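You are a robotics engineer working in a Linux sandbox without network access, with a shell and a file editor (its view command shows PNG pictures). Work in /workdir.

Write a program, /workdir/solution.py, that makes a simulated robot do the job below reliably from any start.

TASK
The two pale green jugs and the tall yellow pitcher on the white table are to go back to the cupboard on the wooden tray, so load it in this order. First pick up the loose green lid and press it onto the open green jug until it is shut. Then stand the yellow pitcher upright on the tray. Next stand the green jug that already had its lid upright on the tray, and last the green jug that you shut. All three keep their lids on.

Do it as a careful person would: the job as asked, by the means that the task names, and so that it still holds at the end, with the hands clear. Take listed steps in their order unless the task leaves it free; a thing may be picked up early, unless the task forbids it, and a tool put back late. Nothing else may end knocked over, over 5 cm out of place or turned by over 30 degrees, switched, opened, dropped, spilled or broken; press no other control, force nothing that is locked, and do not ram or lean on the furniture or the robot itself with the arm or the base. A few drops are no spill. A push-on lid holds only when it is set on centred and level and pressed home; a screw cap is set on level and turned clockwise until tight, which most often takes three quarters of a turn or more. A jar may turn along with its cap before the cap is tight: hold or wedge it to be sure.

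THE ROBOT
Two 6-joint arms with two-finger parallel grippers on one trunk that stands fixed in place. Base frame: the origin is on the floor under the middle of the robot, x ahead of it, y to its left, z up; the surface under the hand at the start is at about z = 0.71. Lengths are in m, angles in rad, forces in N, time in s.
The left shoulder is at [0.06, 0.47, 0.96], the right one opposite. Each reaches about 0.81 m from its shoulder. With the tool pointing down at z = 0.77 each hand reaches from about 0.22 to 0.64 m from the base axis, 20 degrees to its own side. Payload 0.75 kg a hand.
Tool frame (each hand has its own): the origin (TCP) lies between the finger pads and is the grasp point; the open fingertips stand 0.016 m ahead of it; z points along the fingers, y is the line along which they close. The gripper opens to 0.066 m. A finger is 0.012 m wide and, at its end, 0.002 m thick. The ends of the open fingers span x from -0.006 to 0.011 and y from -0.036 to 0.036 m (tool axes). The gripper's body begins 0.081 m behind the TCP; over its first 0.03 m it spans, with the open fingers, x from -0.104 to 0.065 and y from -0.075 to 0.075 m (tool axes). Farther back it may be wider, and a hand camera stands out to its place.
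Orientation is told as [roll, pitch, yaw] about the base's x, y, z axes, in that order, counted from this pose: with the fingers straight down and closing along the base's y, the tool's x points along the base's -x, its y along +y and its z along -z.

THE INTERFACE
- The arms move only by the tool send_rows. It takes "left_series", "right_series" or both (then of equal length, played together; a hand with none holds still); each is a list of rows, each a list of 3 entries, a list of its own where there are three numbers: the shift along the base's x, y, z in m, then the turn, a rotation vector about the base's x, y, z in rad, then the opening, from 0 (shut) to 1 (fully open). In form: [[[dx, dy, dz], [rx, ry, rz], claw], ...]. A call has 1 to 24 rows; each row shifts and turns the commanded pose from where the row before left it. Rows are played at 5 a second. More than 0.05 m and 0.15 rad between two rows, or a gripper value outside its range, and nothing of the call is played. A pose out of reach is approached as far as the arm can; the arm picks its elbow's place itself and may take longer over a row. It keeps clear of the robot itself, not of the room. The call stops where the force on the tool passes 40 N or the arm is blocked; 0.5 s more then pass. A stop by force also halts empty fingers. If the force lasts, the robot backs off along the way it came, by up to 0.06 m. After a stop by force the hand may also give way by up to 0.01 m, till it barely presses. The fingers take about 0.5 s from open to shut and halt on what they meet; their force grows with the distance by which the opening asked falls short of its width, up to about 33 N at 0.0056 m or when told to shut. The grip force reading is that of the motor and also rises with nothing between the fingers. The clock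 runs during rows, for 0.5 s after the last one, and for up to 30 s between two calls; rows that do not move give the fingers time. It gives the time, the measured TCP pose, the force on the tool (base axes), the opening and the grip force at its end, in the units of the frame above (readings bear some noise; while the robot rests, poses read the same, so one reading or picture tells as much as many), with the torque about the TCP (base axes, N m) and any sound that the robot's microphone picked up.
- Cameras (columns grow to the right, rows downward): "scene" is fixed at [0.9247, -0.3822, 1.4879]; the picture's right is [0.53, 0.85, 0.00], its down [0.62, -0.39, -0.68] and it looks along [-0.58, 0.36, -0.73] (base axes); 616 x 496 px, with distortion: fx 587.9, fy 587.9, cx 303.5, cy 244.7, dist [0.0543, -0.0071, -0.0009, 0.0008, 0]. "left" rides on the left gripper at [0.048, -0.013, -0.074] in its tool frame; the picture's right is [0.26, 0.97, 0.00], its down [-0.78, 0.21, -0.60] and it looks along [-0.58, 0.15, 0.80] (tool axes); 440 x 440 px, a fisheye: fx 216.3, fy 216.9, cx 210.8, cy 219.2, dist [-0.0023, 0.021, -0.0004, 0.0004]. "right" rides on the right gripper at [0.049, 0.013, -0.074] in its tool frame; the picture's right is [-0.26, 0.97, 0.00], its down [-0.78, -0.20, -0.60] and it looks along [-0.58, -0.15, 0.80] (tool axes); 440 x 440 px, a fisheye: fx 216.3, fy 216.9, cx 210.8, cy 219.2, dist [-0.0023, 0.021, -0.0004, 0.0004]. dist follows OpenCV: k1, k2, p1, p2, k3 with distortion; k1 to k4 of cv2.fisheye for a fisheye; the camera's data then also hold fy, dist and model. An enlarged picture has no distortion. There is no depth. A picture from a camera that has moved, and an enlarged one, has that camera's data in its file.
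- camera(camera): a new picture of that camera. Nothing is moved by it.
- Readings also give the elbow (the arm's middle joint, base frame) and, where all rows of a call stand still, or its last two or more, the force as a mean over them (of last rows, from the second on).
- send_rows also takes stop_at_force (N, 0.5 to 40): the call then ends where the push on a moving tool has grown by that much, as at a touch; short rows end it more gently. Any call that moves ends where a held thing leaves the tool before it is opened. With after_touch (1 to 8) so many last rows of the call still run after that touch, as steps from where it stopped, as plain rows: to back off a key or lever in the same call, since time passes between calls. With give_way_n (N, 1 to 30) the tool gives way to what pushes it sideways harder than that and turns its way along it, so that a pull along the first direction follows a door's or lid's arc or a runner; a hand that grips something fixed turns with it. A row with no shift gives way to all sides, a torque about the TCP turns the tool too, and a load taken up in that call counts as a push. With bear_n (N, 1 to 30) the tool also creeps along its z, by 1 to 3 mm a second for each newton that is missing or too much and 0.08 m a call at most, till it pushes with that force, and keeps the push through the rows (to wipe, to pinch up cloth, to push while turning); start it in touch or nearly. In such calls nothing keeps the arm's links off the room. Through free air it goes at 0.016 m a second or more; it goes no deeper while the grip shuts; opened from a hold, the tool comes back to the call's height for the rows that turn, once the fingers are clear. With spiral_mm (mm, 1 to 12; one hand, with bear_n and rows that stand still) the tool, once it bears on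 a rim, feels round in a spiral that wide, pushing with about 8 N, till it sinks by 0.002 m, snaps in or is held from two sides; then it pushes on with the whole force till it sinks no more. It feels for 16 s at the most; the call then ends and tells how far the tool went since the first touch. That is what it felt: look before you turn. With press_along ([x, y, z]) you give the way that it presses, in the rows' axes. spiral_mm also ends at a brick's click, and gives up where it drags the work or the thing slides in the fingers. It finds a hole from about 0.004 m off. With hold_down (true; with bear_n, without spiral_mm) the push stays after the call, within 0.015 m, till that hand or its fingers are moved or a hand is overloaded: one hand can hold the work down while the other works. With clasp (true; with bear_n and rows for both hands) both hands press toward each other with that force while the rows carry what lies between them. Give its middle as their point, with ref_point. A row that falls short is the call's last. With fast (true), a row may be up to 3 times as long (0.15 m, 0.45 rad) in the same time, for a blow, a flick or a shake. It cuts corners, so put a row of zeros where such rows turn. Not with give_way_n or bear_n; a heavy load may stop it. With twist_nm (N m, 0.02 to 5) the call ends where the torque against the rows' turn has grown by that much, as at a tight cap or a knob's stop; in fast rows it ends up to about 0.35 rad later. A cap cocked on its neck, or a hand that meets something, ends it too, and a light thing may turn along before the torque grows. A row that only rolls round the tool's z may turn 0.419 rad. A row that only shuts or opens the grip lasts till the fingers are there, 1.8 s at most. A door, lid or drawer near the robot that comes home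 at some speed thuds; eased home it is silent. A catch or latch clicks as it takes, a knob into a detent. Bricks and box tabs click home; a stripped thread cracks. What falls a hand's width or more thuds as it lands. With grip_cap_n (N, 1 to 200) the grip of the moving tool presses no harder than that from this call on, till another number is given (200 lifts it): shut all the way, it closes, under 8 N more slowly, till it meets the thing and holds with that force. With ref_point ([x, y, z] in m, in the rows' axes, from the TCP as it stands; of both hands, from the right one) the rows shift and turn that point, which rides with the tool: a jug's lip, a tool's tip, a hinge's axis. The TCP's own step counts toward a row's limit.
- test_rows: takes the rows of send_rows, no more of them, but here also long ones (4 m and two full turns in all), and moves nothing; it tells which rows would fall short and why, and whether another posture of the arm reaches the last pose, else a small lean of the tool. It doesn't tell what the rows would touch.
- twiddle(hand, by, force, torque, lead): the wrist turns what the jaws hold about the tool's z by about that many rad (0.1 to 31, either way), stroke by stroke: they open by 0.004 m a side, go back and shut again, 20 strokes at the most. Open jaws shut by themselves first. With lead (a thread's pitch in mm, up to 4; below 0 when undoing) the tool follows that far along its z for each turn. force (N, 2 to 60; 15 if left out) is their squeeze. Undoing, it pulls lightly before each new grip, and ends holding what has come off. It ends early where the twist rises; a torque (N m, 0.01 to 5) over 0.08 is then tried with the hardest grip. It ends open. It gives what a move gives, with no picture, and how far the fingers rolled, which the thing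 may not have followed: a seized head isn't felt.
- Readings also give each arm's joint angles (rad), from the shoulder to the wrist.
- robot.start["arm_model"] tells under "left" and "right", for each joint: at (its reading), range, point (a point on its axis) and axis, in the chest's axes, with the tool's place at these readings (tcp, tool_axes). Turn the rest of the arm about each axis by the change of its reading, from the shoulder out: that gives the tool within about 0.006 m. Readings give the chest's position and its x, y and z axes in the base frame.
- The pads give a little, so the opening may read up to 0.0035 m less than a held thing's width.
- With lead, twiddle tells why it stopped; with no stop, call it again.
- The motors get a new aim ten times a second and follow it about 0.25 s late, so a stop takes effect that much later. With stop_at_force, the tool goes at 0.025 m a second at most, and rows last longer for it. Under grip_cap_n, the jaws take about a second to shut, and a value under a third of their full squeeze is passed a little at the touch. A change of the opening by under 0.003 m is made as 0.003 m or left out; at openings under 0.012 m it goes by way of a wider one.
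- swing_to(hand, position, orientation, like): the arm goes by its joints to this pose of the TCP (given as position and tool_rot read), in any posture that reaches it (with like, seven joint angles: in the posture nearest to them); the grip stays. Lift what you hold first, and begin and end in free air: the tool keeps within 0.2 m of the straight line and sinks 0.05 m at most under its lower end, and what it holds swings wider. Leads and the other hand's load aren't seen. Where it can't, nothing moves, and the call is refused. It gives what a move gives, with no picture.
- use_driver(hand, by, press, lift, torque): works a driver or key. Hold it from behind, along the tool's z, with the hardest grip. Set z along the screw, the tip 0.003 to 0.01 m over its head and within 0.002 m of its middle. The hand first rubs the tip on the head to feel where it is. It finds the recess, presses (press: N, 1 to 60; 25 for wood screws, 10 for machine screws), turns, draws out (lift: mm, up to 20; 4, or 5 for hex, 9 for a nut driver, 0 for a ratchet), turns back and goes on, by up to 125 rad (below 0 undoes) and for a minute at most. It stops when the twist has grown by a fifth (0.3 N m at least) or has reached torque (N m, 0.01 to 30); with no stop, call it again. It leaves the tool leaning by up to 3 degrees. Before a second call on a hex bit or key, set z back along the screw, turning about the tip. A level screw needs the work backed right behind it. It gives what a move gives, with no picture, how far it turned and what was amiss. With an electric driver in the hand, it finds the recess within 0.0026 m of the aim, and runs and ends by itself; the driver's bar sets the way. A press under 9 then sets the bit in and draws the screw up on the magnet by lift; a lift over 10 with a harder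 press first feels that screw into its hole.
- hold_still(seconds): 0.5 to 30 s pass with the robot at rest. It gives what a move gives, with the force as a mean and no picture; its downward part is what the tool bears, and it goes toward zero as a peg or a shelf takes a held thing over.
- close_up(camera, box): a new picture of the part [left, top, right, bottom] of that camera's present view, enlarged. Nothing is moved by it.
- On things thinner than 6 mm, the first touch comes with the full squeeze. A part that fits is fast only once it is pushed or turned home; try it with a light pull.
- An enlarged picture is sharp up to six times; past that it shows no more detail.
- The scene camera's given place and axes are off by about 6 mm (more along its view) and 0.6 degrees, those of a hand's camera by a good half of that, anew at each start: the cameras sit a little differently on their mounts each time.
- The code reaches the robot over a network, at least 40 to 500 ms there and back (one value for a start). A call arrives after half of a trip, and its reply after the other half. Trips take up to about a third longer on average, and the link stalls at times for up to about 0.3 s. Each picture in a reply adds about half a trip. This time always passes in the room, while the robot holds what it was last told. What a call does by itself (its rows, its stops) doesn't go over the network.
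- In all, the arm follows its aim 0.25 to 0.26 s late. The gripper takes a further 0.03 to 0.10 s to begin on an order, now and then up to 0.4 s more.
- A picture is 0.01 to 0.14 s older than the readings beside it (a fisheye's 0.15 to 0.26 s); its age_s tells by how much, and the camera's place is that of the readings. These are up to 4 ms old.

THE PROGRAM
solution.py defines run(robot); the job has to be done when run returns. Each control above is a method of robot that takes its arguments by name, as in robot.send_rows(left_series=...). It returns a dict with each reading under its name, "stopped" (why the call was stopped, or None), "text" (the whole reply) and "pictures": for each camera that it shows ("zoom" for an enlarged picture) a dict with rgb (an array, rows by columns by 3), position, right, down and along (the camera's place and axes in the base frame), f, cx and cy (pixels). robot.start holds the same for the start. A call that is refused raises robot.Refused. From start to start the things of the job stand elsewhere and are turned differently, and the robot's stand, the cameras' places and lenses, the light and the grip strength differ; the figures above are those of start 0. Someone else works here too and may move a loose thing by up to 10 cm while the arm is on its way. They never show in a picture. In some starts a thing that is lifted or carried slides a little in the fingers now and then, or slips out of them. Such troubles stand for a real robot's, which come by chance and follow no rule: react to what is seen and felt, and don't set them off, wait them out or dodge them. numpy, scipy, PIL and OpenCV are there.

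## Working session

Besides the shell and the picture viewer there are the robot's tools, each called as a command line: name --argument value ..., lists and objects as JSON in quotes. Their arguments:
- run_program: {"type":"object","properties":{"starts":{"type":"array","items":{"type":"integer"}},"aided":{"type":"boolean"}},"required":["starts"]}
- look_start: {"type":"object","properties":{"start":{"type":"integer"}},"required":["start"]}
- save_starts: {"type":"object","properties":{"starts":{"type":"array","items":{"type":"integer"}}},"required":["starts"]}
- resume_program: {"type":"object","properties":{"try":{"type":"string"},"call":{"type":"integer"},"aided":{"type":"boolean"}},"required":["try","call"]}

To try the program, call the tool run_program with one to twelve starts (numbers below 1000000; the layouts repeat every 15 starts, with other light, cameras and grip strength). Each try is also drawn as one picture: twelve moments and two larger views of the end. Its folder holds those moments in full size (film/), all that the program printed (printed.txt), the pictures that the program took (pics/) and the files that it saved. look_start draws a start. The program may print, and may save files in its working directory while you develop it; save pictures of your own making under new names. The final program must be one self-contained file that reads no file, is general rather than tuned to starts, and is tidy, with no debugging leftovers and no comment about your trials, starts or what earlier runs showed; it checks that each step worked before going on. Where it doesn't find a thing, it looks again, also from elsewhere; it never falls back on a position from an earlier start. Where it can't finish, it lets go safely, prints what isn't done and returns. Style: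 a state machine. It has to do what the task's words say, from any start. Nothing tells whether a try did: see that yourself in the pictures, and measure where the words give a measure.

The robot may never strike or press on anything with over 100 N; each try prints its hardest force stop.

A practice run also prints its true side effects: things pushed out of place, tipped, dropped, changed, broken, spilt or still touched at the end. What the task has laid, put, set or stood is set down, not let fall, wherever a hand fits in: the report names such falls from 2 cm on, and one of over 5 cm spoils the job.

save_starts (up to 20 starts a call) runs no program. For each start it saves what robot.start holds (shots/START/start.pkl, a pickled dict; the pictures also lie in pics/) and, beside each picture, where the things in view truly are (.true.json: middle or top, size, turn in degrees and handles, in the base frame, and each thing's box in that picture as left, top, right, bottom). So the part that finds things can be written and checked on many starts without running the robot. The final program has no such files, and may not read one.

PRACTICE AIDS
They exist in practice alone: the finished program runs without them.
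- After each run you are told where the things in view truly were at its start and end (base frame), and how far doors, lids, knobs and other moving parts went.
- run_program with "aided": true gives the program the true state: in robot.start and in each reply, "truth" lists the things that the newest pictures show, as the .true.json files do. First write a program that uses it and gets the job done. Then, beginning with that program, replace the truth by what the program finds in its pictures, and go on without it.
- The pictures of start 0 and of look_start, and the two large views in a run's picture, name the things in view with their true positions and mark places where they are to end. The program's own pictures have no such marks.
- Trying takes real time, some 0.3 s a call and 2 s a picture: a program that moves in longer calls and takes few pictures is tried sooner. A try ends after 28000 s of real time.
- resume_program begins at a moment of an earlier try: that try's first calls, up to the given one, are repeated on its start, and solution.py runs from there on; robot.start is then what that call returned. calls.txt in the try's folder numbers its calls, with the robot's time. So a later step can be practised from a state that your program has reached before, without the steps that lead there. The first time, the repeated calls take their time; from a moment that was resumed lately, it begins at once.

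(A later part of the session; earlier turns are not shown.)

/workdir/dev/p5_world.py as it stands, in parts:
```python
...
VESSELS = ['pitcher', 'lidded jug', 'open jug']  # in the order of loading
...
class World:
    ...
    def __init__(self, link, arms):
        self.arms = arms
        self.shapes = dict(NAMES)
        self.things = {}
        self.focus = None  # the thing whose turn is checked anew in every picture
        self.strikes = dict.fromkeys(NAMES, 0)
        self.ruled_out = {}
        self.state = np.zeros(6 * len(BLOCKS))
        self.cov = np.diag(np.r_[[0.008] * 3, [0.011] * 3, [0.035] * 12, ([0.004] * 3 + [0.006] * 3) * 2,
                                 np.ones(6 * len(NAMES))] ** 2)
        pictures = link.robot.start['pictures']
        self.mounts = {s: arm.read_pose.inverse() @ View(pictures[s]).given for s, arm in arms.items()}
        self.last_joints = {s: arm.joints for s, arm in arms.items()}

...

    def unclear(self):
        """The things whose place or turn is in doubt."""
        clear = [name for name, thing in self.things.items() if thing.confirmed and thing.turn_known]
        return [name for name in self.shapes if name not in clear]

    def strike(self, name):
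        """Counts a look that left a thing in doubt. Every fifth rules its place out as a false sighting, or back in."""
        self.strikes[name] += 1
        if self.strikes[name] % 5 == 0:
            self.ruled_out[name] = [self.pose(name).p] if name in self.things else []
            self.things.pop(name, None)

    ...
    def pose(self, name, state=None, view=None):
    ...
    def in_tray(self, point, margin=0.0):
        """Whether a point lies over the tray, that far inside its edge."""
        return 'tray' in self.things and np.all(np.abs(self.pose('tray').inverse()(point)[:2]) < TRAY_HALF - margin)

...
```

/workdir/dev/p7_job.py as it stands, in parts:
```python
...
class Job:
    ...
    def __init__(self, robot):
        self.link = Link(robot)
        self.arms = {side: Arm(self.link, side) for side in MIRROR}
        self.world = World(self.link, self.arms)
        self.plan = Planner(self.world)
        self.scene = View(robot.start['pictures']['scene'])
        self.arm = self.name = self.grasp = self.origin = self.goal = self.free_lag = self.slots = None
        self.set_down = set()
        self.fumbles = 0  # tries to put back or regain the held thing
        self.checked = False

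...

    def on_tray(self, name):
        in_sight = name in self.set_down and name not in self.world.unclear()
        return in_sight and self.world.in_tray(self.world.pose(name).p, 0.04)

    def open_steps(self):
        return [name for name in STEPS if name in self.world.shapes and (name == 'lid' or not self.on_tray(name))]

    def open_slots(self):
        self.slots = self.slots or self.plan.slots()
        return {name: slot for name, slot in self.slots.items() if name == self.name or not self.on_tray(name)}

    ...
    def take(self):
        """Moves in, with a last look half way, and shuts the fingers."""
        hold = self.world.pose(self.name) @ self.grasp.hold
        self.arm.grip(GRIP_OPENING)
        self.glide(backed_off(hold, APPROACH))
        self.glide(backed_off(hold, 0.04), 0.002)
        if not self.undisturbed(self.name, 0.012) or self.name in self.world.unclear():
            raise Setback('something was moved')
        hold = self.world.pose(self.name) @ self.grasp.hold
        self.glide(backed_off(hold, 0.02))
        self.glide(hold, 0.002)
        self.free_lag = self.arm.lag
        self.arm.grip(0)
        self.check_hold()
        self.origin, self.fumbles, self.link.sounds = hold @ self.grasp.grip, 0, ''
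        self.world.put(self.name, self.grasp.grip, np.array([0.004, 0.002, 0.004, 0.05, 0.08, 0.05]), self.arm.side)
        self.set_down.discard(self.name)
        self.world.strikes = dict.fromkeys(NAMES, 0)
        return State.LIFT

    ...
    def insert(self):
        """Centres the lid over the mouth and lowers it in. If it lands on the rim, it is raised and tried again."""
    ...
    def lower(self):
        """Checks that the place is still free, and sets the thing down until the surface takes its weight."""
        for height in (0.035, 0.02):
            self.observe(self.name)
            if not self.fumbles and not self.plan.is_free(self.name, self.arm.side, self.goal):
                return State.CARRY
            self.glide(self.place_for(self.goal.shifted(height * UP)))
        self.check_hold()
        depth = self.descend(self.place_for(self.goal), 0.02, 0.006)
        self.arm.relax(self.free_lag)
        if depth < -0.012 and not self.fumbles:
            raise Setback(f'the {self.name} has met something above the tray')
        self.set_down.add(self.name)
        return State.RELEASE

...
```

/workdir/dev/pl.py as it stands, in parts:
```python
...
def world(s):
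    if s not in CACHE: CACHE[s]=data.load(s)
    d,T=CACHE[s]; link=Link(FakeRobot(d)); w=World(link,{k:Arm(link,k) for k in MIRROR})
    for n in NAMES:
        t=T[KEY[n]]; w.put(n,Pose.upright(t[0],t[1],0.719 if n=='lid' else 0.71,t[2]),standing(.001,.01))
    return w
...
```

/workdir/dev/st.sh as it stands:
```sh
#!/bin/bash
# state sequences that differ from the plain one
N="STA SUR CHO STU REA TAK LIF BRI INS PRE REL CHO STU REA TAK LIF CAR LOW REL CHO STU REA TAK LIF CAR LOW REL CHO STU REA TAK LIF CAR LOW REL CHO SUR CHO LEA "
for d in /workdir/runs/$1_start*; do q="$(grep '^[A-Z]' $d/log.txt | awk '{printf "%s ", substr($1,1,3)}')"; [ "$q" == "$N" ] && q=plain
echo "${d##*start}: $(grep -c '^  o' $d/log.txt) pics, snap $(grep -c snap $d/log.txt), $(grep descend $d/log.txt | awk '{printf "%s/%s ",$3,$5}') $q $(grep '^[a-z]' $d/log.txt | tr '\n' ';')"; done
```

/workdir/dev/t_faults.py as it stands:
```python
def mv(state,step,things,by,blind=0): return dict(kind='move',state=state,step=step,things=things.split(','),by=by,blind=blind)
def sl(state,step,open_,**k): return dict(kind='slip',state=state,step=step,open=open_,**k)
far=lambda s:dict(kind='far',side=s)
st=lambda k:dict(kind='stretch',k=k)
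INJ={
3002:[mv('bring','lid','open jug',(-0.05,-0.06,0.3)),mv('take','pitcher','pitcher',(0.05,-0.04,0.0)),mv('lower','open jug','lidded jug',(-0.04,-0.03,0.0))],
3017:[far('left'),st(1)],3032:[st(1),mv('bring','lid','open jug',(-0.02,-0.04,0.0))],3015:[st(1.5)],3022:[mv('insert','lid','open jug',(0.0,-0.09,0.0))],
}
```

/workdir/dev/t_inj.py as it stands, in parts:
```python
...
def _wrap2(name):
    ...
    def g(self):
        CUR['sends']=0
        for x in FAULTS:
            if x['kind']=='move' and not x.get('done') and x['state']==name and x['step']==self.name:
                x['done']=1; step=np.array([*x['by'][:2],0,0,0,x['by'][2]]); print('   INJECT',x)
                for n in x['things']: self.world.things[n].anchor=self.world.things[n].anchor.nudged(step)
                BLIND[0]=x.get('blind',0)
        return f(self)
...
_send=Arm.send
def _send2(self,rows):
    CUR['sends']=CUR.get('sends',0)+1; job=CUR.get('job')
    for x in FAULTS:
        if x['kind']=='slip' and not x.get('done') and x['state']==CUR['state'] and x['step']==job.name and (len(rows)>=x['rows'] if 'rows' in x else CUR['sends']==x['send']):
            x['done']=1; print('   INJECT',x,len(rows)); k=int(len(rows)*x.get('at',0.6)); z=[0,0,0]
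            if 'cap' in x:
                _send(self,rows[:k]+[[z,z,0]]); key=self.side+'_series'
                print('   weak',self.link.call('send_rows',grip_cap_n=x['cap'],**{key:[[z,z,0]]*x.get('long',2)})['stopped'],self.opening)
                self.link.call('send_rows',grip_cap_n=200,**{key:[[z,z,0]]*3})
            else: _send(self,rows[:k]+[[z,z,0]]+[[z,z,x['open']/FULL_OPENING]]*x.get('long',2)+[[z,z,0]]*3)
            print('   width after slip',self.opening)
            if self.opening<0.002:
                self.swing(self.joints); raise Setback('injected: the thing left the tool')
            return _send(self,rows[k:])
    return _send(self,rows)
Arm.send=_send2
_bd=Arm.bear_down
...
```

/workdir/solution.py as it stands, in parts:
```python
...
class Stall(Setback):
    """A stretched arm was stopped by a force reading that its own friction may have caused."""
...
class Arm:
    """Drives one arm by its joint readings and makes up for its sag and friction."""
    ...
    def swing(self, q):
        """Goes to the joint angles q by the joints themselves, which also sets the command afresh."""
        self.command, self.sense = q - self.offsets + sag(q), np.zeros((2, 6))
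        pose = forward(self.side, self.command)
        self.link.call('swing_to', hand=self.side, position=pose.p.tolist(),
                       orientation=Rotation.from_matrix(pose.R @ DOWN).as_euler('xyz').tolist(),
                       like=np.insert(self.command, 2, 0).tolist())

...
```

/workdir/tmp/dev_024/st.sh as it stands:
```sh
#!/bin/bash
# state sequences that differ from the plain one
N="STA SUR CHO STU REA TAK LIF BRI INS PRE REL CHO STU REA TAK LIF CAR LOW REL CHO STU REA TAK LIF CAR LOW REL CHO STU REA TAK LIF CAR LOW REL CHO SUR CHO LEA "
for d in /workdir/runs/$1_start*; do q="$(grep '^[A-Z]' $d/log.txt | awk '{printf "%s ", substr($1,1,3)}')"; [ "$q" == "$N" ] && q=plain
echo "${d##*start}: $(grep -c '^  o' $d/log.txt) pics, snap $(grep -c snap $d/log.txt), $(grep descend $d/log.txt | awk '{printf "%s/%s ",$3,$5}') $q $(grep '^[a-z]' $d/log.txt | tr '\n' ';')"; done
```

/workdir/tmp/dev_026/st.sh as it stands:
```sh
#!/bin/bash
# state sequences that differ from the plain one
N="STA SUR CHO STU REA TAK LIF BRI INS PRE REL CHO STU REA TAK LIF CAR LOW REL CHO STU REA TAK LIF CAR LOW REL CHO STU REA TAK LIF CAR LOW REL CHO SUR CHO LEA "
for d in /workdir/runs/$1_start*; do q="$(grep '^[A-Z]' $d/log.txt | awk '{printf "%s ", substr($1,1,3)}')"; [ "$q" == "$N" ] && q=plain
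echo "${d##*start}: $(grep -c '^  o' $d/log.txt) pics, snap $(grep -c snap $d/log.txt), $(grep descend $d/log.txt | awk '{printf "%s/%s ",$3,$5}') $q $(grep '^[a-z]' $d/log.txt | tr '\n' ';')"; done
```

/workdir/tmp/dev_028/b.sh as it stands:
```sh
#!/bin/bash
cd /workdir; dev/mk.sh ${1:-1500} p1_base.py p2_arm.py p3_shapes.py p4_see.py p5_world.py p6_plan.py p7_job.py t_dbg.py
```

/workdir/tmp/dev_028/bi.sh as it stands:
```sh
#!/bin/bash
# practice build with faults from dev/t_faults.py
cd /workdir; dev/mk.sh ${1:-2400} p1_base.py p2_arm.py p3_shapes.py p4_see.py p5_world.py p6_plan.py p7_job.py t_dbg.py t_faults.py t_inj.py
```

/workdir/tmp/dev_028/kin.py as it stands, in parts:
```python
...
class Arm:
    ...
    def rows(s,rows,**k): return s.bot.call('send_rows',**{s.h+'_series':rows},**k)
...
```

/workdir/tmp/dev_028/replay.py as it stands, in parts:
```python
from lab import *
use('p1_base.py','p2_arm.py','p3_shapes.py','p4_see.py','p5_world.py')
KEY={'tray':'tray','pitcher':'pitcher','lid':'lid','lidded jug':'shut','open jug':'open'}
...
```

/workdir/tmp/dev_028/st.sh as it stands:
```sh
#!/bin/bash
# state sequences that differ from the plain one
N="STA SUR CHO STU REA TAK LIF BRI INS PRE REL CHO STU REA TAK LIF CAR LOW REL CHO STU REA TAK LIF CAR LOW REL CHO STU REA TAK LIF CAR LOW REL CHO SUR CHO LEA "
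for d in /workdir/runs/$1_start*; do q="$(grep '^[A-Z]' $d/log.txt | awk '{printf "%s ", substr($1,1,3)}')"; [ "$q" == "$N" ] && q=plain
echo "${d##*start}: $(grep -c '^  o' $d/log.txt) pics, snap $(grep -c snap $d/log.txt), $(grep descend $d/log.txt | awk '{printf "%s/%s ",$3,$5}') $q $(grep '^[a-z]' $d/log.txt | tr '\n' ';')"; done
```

```bash
cd /workdir; cat dev/p6_plan.py; cat dev/ed.py
```

```text
# ---------------------------------------------------------------- planning
# Obstacles are upright solids: a rectangle rounded off by a radius that changes with height.
# Rows: x, y, half length, half width, radius below, radius above, bottom, top. A handle comes last.

JUG_SOLIDS = [(0, 0, 0, 0, 0.041, 0.054, 0, 0.184), (0, 0, 0, 0, 0.018, 0.018, 0.18, 0.2),
              (-0.05, 0, 0, 0, 0.002, 0.01, 0.15, 0.174), (0.074, 0, 0.024, 0.011, 0, 0, 0.057, 0.169)]
SOLIDS = {
    'tray': [(0, s * 0.132, 0.2, 0.008, 0, 0, 0, 0.045) for s in (-1, 1)]
    + [(s * 0.192, 0, 0.008, 0.14, 0, 0, 0, 0.062) for s in (-1, 1)],
    'lid': [(0, 0, 0, 0, 0.052, 0.052, 0, 0.038), (0, 0, 0, 0, 0.018, 0.018, 0, 0.052)],
    'open jug': JUG_SOLIDS[:1] + JUG_SOLIDS[2:],
    'shut jug': JUG_SOLIDS,
    'pitcher': [(0, 0, 0, 0, 0.055, 0.069, 0, 0.242), (0, 0, 0, 0, 0.032, 0.032, 0.24, 0.256),
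                (-0.065, 0, 0, 0, 0.002, 0.013, 0.19, 0.233), (0.09, 0, 0.029, 0.011, 0, 0, 0.05, 0.224)],
}
TABLE = (0, 0, 2, 2, 0, 0, 0, TABLE_Z)
BOARD = (-0.05, 0, 0.25, 0.62, 0, 0, 0, 0.845)  # the robot's own board and mast
MAST = (-0.15, 0, 0, 0, 0.08, 0.08, 0, 2)
UNEXPLORED = (0.6, 0, 0.4, 0.8, 0, 0, 0, 0.96)  # the space in which a vessel may stand that is not found yet
HANDLE_GRIPS = {'pitcher': (0.112, 0.183, 0.05), 'shut jug': (0.093, 0.128, 0.0)}  # radius, height, slant of the bar
RIB_HEIGHTS = {'lid': 0.0465, 'shut jug': LID_SEAT + 0.0465, 'pitcher': 0.2505}
GRIP_OPENING = 0.034
APPROACH = 0.075
SKEWS = (0, -0.2, 0.2, -0.4, 0.4, -0.55, 0.55)


def placed_solids(rows, pose=Pose()):
    rows = np.array(rows, float)
    centres = Pose(pose.p, rot_z(pose.yaw))(rows[:, :3] * [1, 1, 0])
    return np.c_[centres[:, :2], rows[:, 2:6], rows[:, 6:] + pose.p[2], np.full(len(rows), pose.yaw)]


def gaps_to(solids, points, radii):
    """The distance of a set of balls from each of the solids."""
    x, y, half_x, half_y, r_low, r_high, low, high, yaw = solids.T.astype(np.float32)
    px, py, pz = np.moveaxis(points.astype(np.float32), -1, 0)[..., None]
    u = np.abs((px - x) * np.cos(yaw) + (py - y) * np.sin(yaw)) - half_x
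    v = np.abs((py - y) * np.cos(yaw) - (px - x) * np.sin(yaw)) - half_y
    across = np.sqrt(np.maximum(u, 0) ** 2 + np.maximum(v, 0) ** 2) \
        - r_low - (r_high - r_low) * np.clip((pz - low) / (high - low), 0, 1)
    above = np.maximum(low - pz, pz - high)
    distance = np.where((across > 0) & (above > 0), np.sqrt(across ** 2 + above ** 2), np.maximum(across, above))
    return (distance - np.reshape(radii, (-1, 1))).min(-2)


def skin(shape):
    """Points on the surface of a thing, in its own frame."""
    points = []
    for x, _, half_x, half_y, r_low, r_high, low, high in SOLIDS[shape]:
        levels = np.linspace(0, 1, int((high - low) / 0.06) + 2)
        if half_x:
            points.append(slab(half_y, *((x + half_x, low + (high - low) * t) for t in levels)))
        else:
            rings = [(r_low + (r_high - r_low) * t, low + (high - low) * t) for t in levels]
            points.append(lathe(*rings, count=16 if r_high > 0.04 else 2) + [x, 0, 0])
    return np.vstack(points)


def comfort(q):
    """How well a joint path keeps off limits, full stretch and a straight wrist: 1 is best, -inf is unfit."""
    margins = np.stack([(np.minimum(q - JOINT_LOW, JOINT_HIGH - q).min(-1) - 0.06) / 0.2,
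                        (np.abs(q[..., 4]) - 0.25) / 0.4, (q[..., 2] - ELBOW_SKEW - 0.25) / 0.5]).min((0, -1))
    smooth = np.abs(np.diff(q, axis=-2)).max((-1, -2), initial=0) < 0.7
    stretch = np.maximum(STRETCHED - q[..., 2].min(-1), 0)
    return np.where(smooth & (margins > 0), np.minimum(margins, 1) - 12 * stretch, -np.inf)


def roominess(gap):
    """The worth of a clearance; too little is unfit."""
    return np.where(gap > 0.005, -(np.maximum(0.03 - gap, 0) / 0.015) ** 2, -np.inf)


def best_of(hopes, loss):
    """The index and value of the best hope after its loss (0 or less), which is costly and so worked out lazily."""
    order = np.argsort(-hopes)
    best = None, -np.inf
    for first in range(0, min(len(order), 1600), 40):
        batch = order[first:first + 40]
        batch = batch[hopes[batch] > best[1] + 0.2]
        if not len(batch):
            break
        values = hopes[batch] + loss(batch)
        if values.max() > best[1]:
            best = batch[np.argmax(values)], values.max()
    return best


def backed_off(tool, distance):
    return tool.shifted(-tool.R[..., 2] * np.asarray(distance)[..., None])


def pinch(shape, heading, lean):
    """The tool's pose, in a thing's frame, that pinches the rib of its lid."""
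    R = pointing(heading, lean)
    return Pose(RIB_HEIGHTS[shape] * UP - R @ [0.003, 0, 0.010], R)


class Grasp:
    """A way to take a thing with one arm and bend of its wrist.

    hold is the tool's pose in the thing's frame as the fingers arrive; grip is the thing's pose in the tool frame
    once they have shut and squared it up."""

    def __init__(self, name, side, bend, hold, grip, value):
        self.name, self.side, self.bend, self.hold, self.grip, self.value = name, side, bend, hold, grip, value


class Planner:
    def __init__(self, world):
        self.world = world
        self.random = np.random.default_rng(0)
        self.failed_grasps = set()
        self.ribs = {'lid': 0.0, 'lidded jug': 0.0, 'open jug': 0.0, 'pitcher': 1.13}  # each rib's yaw on its thing

    def obstacles(self, side, skip=(), no_handle=None):
        solids = [placed_solids([BOARD, MAST, (*shoulder(OTHER[side])[:2], 0, 0, 0.25, 0.25, 0.85, 1.4),
                                 (*shoulder(side)[:2], 0, 0, 0.08, 0.08, 0, 1.0)])]
        if any(name not in self.world.things for name in VESSELS):
            solids.append(placed_solids([UNEXPLORED]))
        for name, thing in self.world.things.items():
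            rows = SOLIDS[thing.shape]
            if not thing.turn_known and name != 'lid':
                reach = rows[-1][0] + rows[-1][2]
                rows = rows + [(0, 0, 0, 0, reach, reach, *rows[-1][6:])]
            if name not in skip and not thing.carrier:
                solids.append(placed_solids(rows[:-1] if name == no_handle else rows, self.world.pose(name)))
                if thing.stray:
                    solids.append(solids[-1] + thing.stray * np.array([0, 0, 0, 0, 1, 1, 0, 0, 0]))
        return np.vstack(solids)

    @staticmethod
    def gaps(side, q, solids, opening, load=None):
        """The arm's clearance from each solid, the table and itself; a load is given as points in the tool frame."""
        centres, radii = arm_balls(side, q, opening)
        radii[:16] -= 0.007  # the fingers are seen from close by and need less room
        gaps = gaps_to(solids, centres, radii)
        if load is not None:
            gaps = np.minimum(gaps, gaps_to(solids, forward(side, q)(load), 0.001))
        own = norm(centres[..., 16:-11, None, :] - centres[..., None, -7:, :]) - radii[16:-11, None] - radii[-7:]
        table = gaps_to(placed_solids([TABLE]), centres, radii)
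        return np.concatenate([gaps, table, own.min((-1, -2))[..., None] + 0.02], -1)

    def gap(self, *arguments):
        return self.gaps(*arguments).min(-1)

    def route(self, side, start, goal, opening, load=None):
        """Joint waypoints from start to goal that keep clear of everything."""
        solids = self.obstacles(side)
        ends = self.gaps(side, np.array([start, goal]), solids, opening, load)
        ends = np.minimum(ends, np.clip(ends.min(1, keepdims=True), 0.012, 0.04)) - 0.004
        flips = start[4] * goal[4] < 0
        for spread in (0, 0.15, 0.3, 0.3, 0.5, 0.5, 0.8, 0.8):
            count = 120 if spread else 1
            detours = self.random.normal(size=(count, 2, 6)) * [0.7, 0.7, 0.7, 1, 1, 0.5] - [0, 0.6, 0.3, 0, 0, 0]
            vias = start + (goal - start) * np.sort(self.random.random((count, 2, 1)), 1) + spread * detours
            if flips:  # the wrist passes through straight while the other joints rest
                vias[:, 1] = vias[:, 0]
            vias[..., 4] = np.sign([start[4], goal[4]]) * (0.3 if flips else np.maximum(np.abs(vias[..., 4]), 0.3))
            vias = np.clip(vias, JOINT_LOW + [0.1, 0.1, STRETCHED, 0.1, 0.1, 0.1], JOINT_HIGH - 0.1)
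            corners = np.concatenate([np.tile(start, (count, 1, 1)), vias, np.tile(goal, (count, 1, 1))], 1)
            legs = np.diff(corners, axis=1)

            def blocked(batch):
                q = corners[batch, :3, None] + legs[batch, :, None] * np.linspace(0, 1, 16)[:, None]
                need = np.minimum(ends[0] + 0.06 * norm(q - start)[..., None],
                                  ends[1] + 0.06 * norm(q - goal)[..., None])
                clear = self.gaps(side, q, solids, opening, load) > np.minimum(need, 0.035)
                return np.where(clear.all((1, 2, 3)), 0, -np.inf)

            index, _ = best_of(-norm(legs * [2, 2, 1.5, 1, 1, 0.5]).sum(1), blocked)
            if index is not None:
                return corners[index, 1:]
        raise Setback(f'no clear way for the {side} arm')

    def viewpoint(self, side, point, variety=0.0):
        """Joint angles from which the hand's camera looks down on a point, or None."""
        bearing = np.arctan2(*(point - shoulder(side))[1::-1])
        swing, lean, distance = grid(np.linspace(-1.2, 1.2, 7), np.linspace(0, 0.9, 7), [0.14, 0.18, 0.24])
        R = pointing(bearing + swing, lean)
        q = inverse(side, backed_off(Pose(point - 0.025 * R[..., 0], R), distance), 1)
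        hopes = comfort(q[:, None]) - 1.5 * lean - 0.3 * np.abs(swing) - 10 * np.abs(distance - 0.18)
        hopes += variety * self.random.normal(size=len(q))
        solids = self.obstacles(side)
        index, _ = best_of(hopes, lambda batch: roominess(self.gap(side, q[batch], solids, FULL_OPENING) - 0.025))
        return None if index is None else q[index]

    def grasps(self, name, pivot, holds, **exempt):
        """The fit ones among the holds (pose, worth), also skewed about the pivot, for either arm and bend."""
        found = []
        solids = {side: self.obstacles(side, **exempt) for side in MIRROR}
        for side, bend, skew, (square, worth) in product(MIRROR, (1, -1), SKEWS, holds):
            hold = Pose(pivot, rot_z(skew)) @ square.shifted(-pivot)
            tool = self.world.pose(name) @ hold
            q = np.vstack([inverse(side, backed_off(tool, np.linspace(APPROACH, 0, 6)), bend),
                           inverse(side, tool.shifted(np.outer([0.035, 0.07], UP)), bend)])
            ease = comfort(q)
            if np.isfinite(ease):
                room = roominess(self.gap(side, q[:6], solids[side], GRIP_OPENING).min())
                doubt = sum(np.exp(-3 * norm(hold.offset_from(g.hold)) ** 2)
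                            for g in self.failed_grasps if (g.name, g.side) == (name, side))
                value = worth + ease + room - doubt - 4 * abs(skew) - 0.1 * (bend < 0)
                found.append(Grasp(name, side, bend, hold, square.inverse(), float(value)))
        return found

    def rib_grasps(self, name, worth=0):
        """Pinches on the rib of a lid."""
        shape = self.world.things[name].shape
        holds = [(pinch(shape, self.ribs[name] + end, lean), worth - 1.5 * abs(lean - 0.25))
                 for end, lean in product((0, np.pi), np.radians([5, 15, 25, 35, 45]))]
        return self.grasps(name, RIB_HEIGHTS[shape] * UP, holds, skip=[name])

    def handle_grasps(self, name):
        """Grips on the handle's upright bar, with one finger through the loop."""
        radius, height, slant = HANDLE_GRIPS[self.world.things[name].shape]
        bar = np.array([radius, 0, height])
        holds = [(Pose(bar, rot_y(slant) @ pointing(way * np.pi / 2, lean, roll)),
                  -1.2 * abs(lean - 1.3) - 0.5 * (roll == 0))
                 for way, lean, roll in product((-1, 1), np.radians([35, 50, 60, 70, 80, 90]), (0, np.pi))]
        return self.grasps(name, bar, holds, no_handle=name)

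    @staticmethod
    def best_grasp(grasps, sequel):
        """The grasp that does best together with what has to follow it (whose worth is 1 at most)."""
        best = None, -np.inf
        for grasp in sorted(grasps, key=lambda g: -g.value):
            if grasp.value + 1 > best[1] + 0.2:
                value = grasp.value + sequel(grasp)
                best = (grasp, value) if value > best[1] else best
        if best[0] is None:
            raise Setback('no grasp is in reach')
        return best[0]

    def stations(self, grasp):
        """Joint angles from which to look on the way to a grasp: well away if there is room, then just in front."""
        front = backed_off(self.world.pose(grasp.name) @ grasp.hold, APPROACH)
        away = backed_off(front, np.array([0.07, 0.07, 0.04, 0.0])).shifted(np.outer([0.03, 0.08, 0.08, 0.1], UP))
        q = inverse(grasp.side, away, grasp.bend)
        room = self.gap(grasp.side, np.nan_to_num(q), self.obstacles(grasp.side), FULL_OPENING)
        return [*q[(comfort(q[:, None]) > 0) & (room > 0.025)][:1], inverse(grasp.side, front, grasp.bend)]

    def lid_grasp(self):
        """A pinch on the lid's rib with which the arm can press the lid onto the jug or, failing that, pass it on."""
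        grasps = self.rib_grasps('lid')
        try:
            return self.best_grasp(grasps, lambda g: self.lid_turn(g.side, g.grip)[2])
        except Setback:
            return self.best_grasp(grasps, lambda g: self.lid_relay(g.side, g.bend, g.grip)[1])

    def lid_relay(self, side, bend, grip):
        """Where on the tray this arm can lay the lid for the other one to press it onto the jug, and the worth."""
        other, lean = OTHER[side], 0.45
        x, y, yaw, end = grid(np.linspace(-0.1, 0.1, 7), np.linspace(-0.045, 0.045, 3),
                              np.radians(np.arange(0, 360, 15)), [0, np.pi])
        places = self.world.pose('tray') @ Pose.upright(x, y, TRAY_FLOOR, yaw)
        back, up = APPROACH * np.array([0, 0, 0.5, 1]), np.outer([0.07, 0, 0, 0], UP)
        lay = inverse(side, backed_off((places @ grip.inverse())[:, None], back).shifted(up), bend)
        take = inverse(other, backed_off((places @ pinch('lid', end, lean))[:, None], back).shifted(up), 1)

        def loss(batch):
            return sum(roominess(self.gap(s, q[batch], self.obstacles(s, skip=['lid']), GRIP_OPENING).min(1))
                       for s, q in ((side, lay), (other, take)))

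        index, value = best_of(np.minimum(comfort(lay), comfort(take)), loss)
        if index is None or not np.isfinite(self.lid_turn(other, pinch('lid', 0, lean).inverse())[2]):
            return None, -np.inf
        return places[index], value

    def lid_turn(self, side, grip):
        """The yaw of the lid on the jug that suits the arm best, the wrist's bend for it, and its worth."""
        yaw, bend = grid(np.radians(np.arange(-180, 180, 10)), [1, -1])
        lids = Pose(self.world.pose('open jug').p + np.outer([LID_SEAT, 0.19, 0.22], UP), rot_z(yaw[:, None]))
        q = inverse(side, lids @ grip.inverse(), bend[:, None])
        solids = self.obstacles(side, skip=['open jug', 'lid'])
        hopes = comfort(q) - np.abs(np.nan_to_num(q[:, 0])) @ [0, 0, 0, 0.5, 0, 0.1] - 0.3 * (bend < 0)
        index, value = best_of(hopes, lambda batch: roominess(self.gap(side, q[batch], solids, 0.02).min(1)))
        return (0, 1, value) if index is None else (yaw[index], bend[index], value)

    def vessel_grasp(self, name, slots):
        """A grasp with which the vessel can reach the tray: by the handle, or by the lid where that is out of reach."""
        return self.best_grasp(self.handle_grasps(name) + self.rib_grasps(name, -4), lambda g: self.carriage(
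            name, g.side, g.bend, g.grip, self.world.pose(name) @ g.hold @ g.grip, slots)[1])

    def carriage(self, name, side, bend, grip, start, slots):
        """The vessel's poses from start to a place on the tray near its slot, and their worth.

        slots holds the slot of this vessel and of those still to come, in the tray's frame."""
        tray, shape = self.world.pose('tray'), self.world.things[name].shape
        x, y, spin, height = grid(np.linspace(-0.12, 0.12, 13), np.linspace(-0.06, 0.06, 7),
                                  np.radians(np.arange(-195, 196, 15)), [0.068, 0.088])
        goal = tray(np.c_[x, y, np.full(len(x), TRAY_FLOOR)])
        hopes = -15 * norm(goal - tray(slots[name])) - 0.25 * np.abs(spin) - 15 * (height - 0.068)
        share = np.r_[0, np.linspace(0, 1, 10), 1, 1]
        points = start.p + (goal - start.p)[:, None] * share[:, None]
        points[:, 1:-2, 2] = TABLE_Z + height[:, None]
        points[:, -2, 2] += 0.025
        poses = Pose(points, rot_z(start.yaw + spin[:, None] * share))
        tools = poses @ grip.inverse()
        q = np.concatenate([inverse(side, tools, bend),
                            inverse(side, backed_off(tools[:, -1:], np.array([0.5, 1]) * APPROACH), bend)], 1)
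        solids, load = self.obstacles(side, skip=[name]), grip(skin(shape))
        later = [placed_solids(JUG_SOLIDS[:1], Pose(tray(slot))) for other, slot in slots.items() if other != name]

        def loss(batch):
            gaps = np.c_[self.gap(side, q[batch, 1:-3], solids, GRIP_OPENING, load),
                         self.gap(side, q[batch, -3:], solids, GRIP_OPENING)]
            value = roominess(gaps) @ np.r_[np.full(gaps.shape[1] - 3, 0.2), 0.7, 0.7, 0.7]
            if later:
                left_over = gaps_to(np.vstack(later), poses[batch, -1](skin(shape)), 0.01).min(-1)
                value += np.maximum(roominess(left_over), -5)
            return value

        index, value = best_of(hopes + comfort(q), loss)
        return (None if index is None else poses[index]), value

    def is_free(self, name, side, pose):
        """Whether a vessel at pose stands on the tray and clear of everything."""
        gaps = gaps_to(self.obstacles(side, skip=[name]), pose(skin(self.world.things[name].shape)), 0)
        return self.world.in_tray(pose.p) and gaps.min() > 0.002

    def slots(self):
        """A zigzag of three places on the tray, each on the side from which its vessel comes."""
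        now = self.world.pose('tray').inverse()(np.array([self.world.pose(name).p for name in VESSELS]))
        zigzag = np.array([(0.1, -0.04, TRAY_FLOOR), (-0.01, 0.06, TRAY_FLOOR), (-0.12, -0.06, TRAY_FLOOR)])
        options = [zigzag * [sx, sy, 1] for sx in (1, -1) for sy in (1, -1)]
        return dict(zip(VESSELS, min(options, key=lambda places: np.sum((places - now) ** 2))))
def sub(p,*pairs):
    p='/workdir/dev/'+p; s=open(p).read()
    for a,b in pairs:
        if isinstance(a,tuple):
            assert s.count(a[0])==1,(p,a,s.count(a[0])); i=s.index(a[0]); j=s.index(a[1],i) if a[1] else len(s); s=s[:i]+b+s[j:]
        else:
            assert s.count(a)==1,(p,a,s.count(a)); s=s.replace(a,b)
    open(p,'w').write(s)
```

```bash
cd /workdir; cp -r dev tmp/dev_032; python3 - <<'E'
import sys; sys.path.insert(0,'dev'); from ed import sub
sub('p5_world.py',
("""        self.ruled_out = {}
""","""        self.ruled_out = {}
        self.set_down = set()
"""),
(("    def unclear(self):","    def strike("),
'''    def loaded(self, name):
        """Whether a vessel that the robot has set down is seen to stand well inside the tray."""
        in_sight = name in self.things and self.things[name].confirmed
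        return in_sight and name in self.set_down and self.in_tray(self.pose(name).p, 0.04)

    def unclear(self):
        """The things whose place or turn is in doubt. The turn of a loaded vessel is only worth a few looks."""
        clear = [name for name, thing in self.things.items()
                 if thing.confirmed and (thing.turn_known or self.loaded(name) and self.strikes[name] > 2)]
        return [name for name in self.shapes if name not in clear]

'''))
sub('p7_job.py',
("""        self.set_down = set()
""",""),
(("    def on_tray(self, name):","    def open_steps("),""),
("(name == 'lid' or not self.on_tray(name))]","(name == 'lid' or not self.world.loaded(name))]"),
("if name == self.name or not self.on_tray(name)}","if name == self.name or not self.world.loaded(name)}"),
("self.set_down.discard(self.name)","self.world.set_down.discard(self.name)"),
("self.set_down.add(self.name)","self.world.set_down.add(self.name)"))
E
grep -n "on_tray\|set_down" dev/p*.py dev/t_*.py; awk 'length>120{print FILENAME": "FNR}' dev/p[0-7]_*.py
```

```text
dev/p5_world.py:44:        self.set_down = set()
dev/p5_world.py:68:        return in_sight and name in self.set_down and self.in_tray(self.pose(name).p, 0.04)
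dev/p7_job.py:293:        self.world.set_down.discard(self.name)
dev/p7_job.py:387:        self.world.set_down.add(self.name)
```

```bash
cd /workdir; python3 - <<'E'
import sys; sys.path.insert(0,'dev'); from ed import sub
sub('p5_world.py',
("in_sight = name in self.things and self.things[name].confirmed","in_sight = name in VESSELS and name in self.things and self.things[name].confirmed"))
sub('p7_job.py',
("(name == 'lid' or not self.world.loaded(name))]","not self.world.loaded(name)]"))
sub('t_inj.py',
("""    return _send(self,rows)
Arm.send=_send2""","""    for x in FAULTS:
        if x['kind']=='stall' and not x.get('done') and x['state']==CUR['state'] and x['step']==job.name and len(rows)>=x['rows']:
            x['done']=1; print('   INJECT',x,len(rows)); _send(self,rows[:int(len(rows)*0.5)]); self.swing(self.joints); raise Stall('injected stall')
    return _send(self,rows)
Arm.send=_send2"""))
open('dev/t_faults.py','w').write('''def mv(state,step,things,by,blind=0): return dict(kind='move',state=state,step=step,things=things.split(','),by=by,blind=blind)
def sl(state,step,open_,**k): return dict(kind='slip',state=state,step=step,open=open_,**k)
far=lambda s:dict(kind='far',side=s)
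st=lambda k:dict(kind='stretch',k=k)
stall=lambda state,step,rows=8:dict(kind='stall',state=state,step=step,rows=rows)
INJ={
3002:[mv('bring','lid','open jug',(-0.05,-0.06,0.3)),mv('take','pitcher','pitcher',(0.05,-0.04,0.0)),mv('lower','open jug','lidded jug',(-0.04,-0.03,0.0))],
3017:[stall('bring','lid'),stall('carry','pitcher'),stall('reach','lidded jug'),stall('carry','open jug')],
3015:[stall('study','lid'),stall('lift','lid',3),stall('carry','lidded jug'),stall('release','pitcher',4),mv('release','open jug','lidded jug,pitcher',(0.03,-0.03,0.0))],
3022:[mv('take','open jug','lidded jug',(0.04,0.03,0.0)),mv('take','lidded jug','pitcher',(0.04,0.03,0.0))],
}
''')
E
dev/bi.sh; tail -3 solution.py
```

```text
built
    return _fol(self,path,step,resumes)
Arm.follow=_fol2
```

run_program --starts '[3002,3017,3015,3022]' --aided true

```text
start 3002: the program ran to its end; ended at 625 s after 374 calls; force stops 0; side effects: none; picture: runs/033_start3002/film.png
truly, at the start (base frame, m): jug middle [0.338, -0.14, 0.797], turned -135.0 degrees; pitcher middle [0.493, -0.281, 0.826], turned -135.0 degrees; tray top [0.578, -0.055, 0.719], turned -45.0 degrees; jug middle [0.661, 0.242, 0.797], turned -34.0 degrees; pitcher lid middle [0.508, -0.295, 0.938], turned -135.0 degrees; jug lid middle [0.536, -0.013, 0.745], turned -135.0 degrees
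truly, at the end (base frame, m): jug middle [0.44, -0.002, 0.806], turned -123.0 degrees; pitcher middle [0.603, -0.151, 0.835], turned -93.0 degrees; tray top [0.579, -0.054, 0.719], turned -45.0 degrees; jug middle [0.598, -0.009, 0.806], turned -35.0 degrees
take: something was moved

start 3017: the program ran to its end; ended at 385 s after 263 calls; force stops 0; side effects: none; picture: runs/033_start3017/film.png
truly, at the start (base frame, m): jug middle [0.338, -0.14, 0.797], turned -135.0 degrees; pitcher middle [0.493, -0.281, 0.826], turned -135.0 degrees; tray top [0.578, -0.055, 0.719], turned -45.0 degrees; jug middle [0.662, 0.242, 0.797], turned -34.0 degrees; pitcher lid middle [0.508, -0.296, 0.938], turned -135.0 degrees; jug lid middle [0.536, -0.013, 0.745], turned -135.0 degrees; jug lid middle [0.672, 0.258, 0.882], turned -34.0 degrees; wooden tray middle [0.578, -0.055, 0.741], turned -45.0 degrees
truly, at the end (base frame, m): jug middle [0.441, 0.002, 0.806], turned -126.0 degrees; pitcher middle [0.602, -0.154, 0.835], turned -75.0 degrees; tray top [0.578, -0.055, 0.719], turned -45.0 degrees; jug middle [0.583, 0.003, 0.806], turned -35.0 degrees

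start 3015: the program ran to its end; ended at 379 s after 272 calls; force stops 0; side effects: none; picture: runs/033_start3015/film.png
truly, at the start (base frame, m): jug middle [0.381, -0.235, 0.797], turned -90.0 degrees; pitcher middle [0.589, -0.225, 0.826], turned -90.0 degrees; tray top [0.49, -0.005, 0.719], turned 0.0 degrees; jug middle [0.349, 0.243, 0.797], turned 164.0 degrees; jug lid middle [0.344, 0.224, 0.882], turned 164.0 degrees; jug lid middle [0.43, -0.005, 0.745], turned -90.0 degrees; wooden tray middle [0.49, -0.005, 0.741], turned 0.0 degrees; pitcher lid middle [0.61, -0.225, 0.938], turned -90.0 degrees
truly, at the end (base frame, m): jug middle [0.353, -0.07, 0.806], turned -75.0 degrees; pitcher middle [0.575, -0.053, 0.835], turned -62.0 degrees; tray top [0.49, -0.005, 0.719], turned 0.0 degrees; jug middle [0.481, 0.063, 0.806], turned 113.0 degrees

start 3022: the program ran to its end; ended at 504 s after 331 calls; force stops 0; side effects: none; picture: runs/033_start3022/film.png
truly, at the start (base frame, m): jug middle [0.302, -0.095, 0.797], turned -135.0 degrees; pitcher middle [0.456, -0.235, 0.826], turned -135.0 degrees; tray top [0.542, -0.01, 0.719], turned -45.0 degrees; jug middle [0.611, 0.333, 0.797], turned 129.0 degrees; pitcher lid middle [0.471, -0.25, 0.938], turned -135.0 degrees; jug lid middle [0.596, 0.32, 0.882], turned 129.0 degrees; jug lid middle [0.499, 0.033, 0.745], turned -135.0 degrees; wooden tray middle [0.542, -0.01, 0.741], turned -45.0 degrees
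truly, at the end (base frame, m): jug middle [0.41, 0.045, 0.806], turned -119.0 degrees; pitcher middle [0.565, -0.111, 0.835], turned -76.0 degrees; tray top [0.542, -0.01, 0.719], turned -45.0 degrees; jug middle [0.583, 0.062, 0.806], turned 127.0 degrees
take: something was moved
take: something was moved
```

```bash
cd /workdir; dev/st.sh 033; grep -h "INJECT\|RESUME" runs/033_*/log.txt
```

```text
3002: 164 pics, snap 1, 0.1/9.2 24.9/0.3 -1.7/5.2 1.8/11.5 1.2/7.0  STA SUR CHO STU REA TAK LIF BRI PAS PUT LOW REL CHO STU REA TAK LIF BRI INS PRE REL CHO STU REA TAK REC SUR CHO STU REA TAK LIF CAR LOW REL CHO STU REA TAK LIF CAR LOW REL CHO STU REA TAK LIF CAR LOW REL CHO SUR CHO SUR CHO LEA  take: something was moved;
3015: 105 pics, snap 1, 25.3/3.0 1.0/9.5 -2.1/10.3 2.5/8.1  plain 
3017: 108 pics, snap 1, 26.1/1.7 -0.7/4.0 -0.6/4.5 0.2/8.0  plain 
3022: 146 pics, snap 1, 25.9/0.4 -1.3/8.1 -0.6/10.1 4.2/6.5  STA SUR CHO STU REA TAK LIF BRI INS PRE REL CHO STU REA TAK LIF CAR LOW REL CHO STU REA TAK REC SUR CHO STU REA TAK LIF CAR LOW REL CHO STU REA TAK REC SUR CHO STU REA TAK LIF CAR LOW REL CHO SUR CHO LEA  take: something was moved;take: something was moved;
   INJECT {'kind': 'move', 'state': 'bring', 'step': 'lid', 'things': ['open jug'], 'by': (-0.05, -0.06, 0.3), 'blind': 0, 'done': 1}
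   INJECT {'kind': 'move', 'state': 'take', 'step': 'pitcher', 'things': ['pitcher'], 'by': (0.05, -0.04, 0.0), 'blind': 0, 'done': 1}
   INJECT {'kind': 'move', 'state': 'lower', 'step': 'open jug', 'things': ['lidded jug'], 'by': (-0.04, -0.03, 0.0), 'blind': 0, 'done': 1}
   INJECT {'kind': 'stall', 'state': 'study', 'step': 'lid', 'rows': 8, 'done': 1} 17
   RESUME 2 [ 0.12 -0.19  1.56  0.    1.65 -0.01] 10
   INJECT {'kind': 'stall', 'state': 'lift', 'step': 'lid', 'rows': 3, 'done': 1} 7
   RESUME 2 [ 0.97  1.    0.86 -0.25  1.16  1.14] 5
   INJECT {'kind': 'move', 'state': 'release', 'step': 'open jug', 'things': ['lidded jug', 'pitcher'], 'by': (0.03, -0.03, 0.0), 'blind': 0, 'done': 1}
   INJECT {'kind': 'stall', 'state': 'release', 'step': 'pitcher', 'rows': 4, 'done': 1} 10
   RESUME 2 [0.32 1.01 0.88 1.22 1.63 1.11] 6
   INJECT {'kind': 'stall', 'state': 'carry', 'step': 'lidded jug', 'rows': 8, 'done': 1} 11
   RESUME 2 [ 0.09  0.16  2.74 -0.81 -1.06  0.16] 6
   INJECT {'kind': 'stall', 'state': 'bring', 'step': 'lid', 'rows': 8, 'done': 1} 19
   RESUME 2 [ 0.94  0.61  1.01  0.24  0.59 -0.42] 11
   INJECT {'kind': 'stall', 'state': 'carry', 'step': 'pitcher', 'rows': 8, 'done': 1} 14
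   RESUME 2 [0.47 0.17 2.45 2.74 0.9  0.16] 8
   INJECT {'kind': 'stall', 'state': 'reach', 'step': 'lidded jug', 'rows': 8, 'done': 1} 11
   RESUME 2 [ 0.31  0.51  1.21 -0.01  0.81  0.08] 7
   INJECT {'kind': 'stall', 'state': 'carry', 'step': 'open jug', 'rows': 8, 'done': 1} 9
   RESUME 2 [ 0.88  0.84  1.27  1.4   1.15 -2.01] 6
   INJECT {'kind': 'move', 'state': 'take', 'step': 'lidded jug', 'things': ['pitcher'], 'by': (0.04, 0.03, 0.0), 'blind': 0, 'done': 1}
   INJECT {'kind': 'move', 'state': 'take', 'step': 'open jug', 'things': ['lidded jug'], 'by': (0.04, 0.03, 0.0), 'blind': 0, 'done': 1}
```

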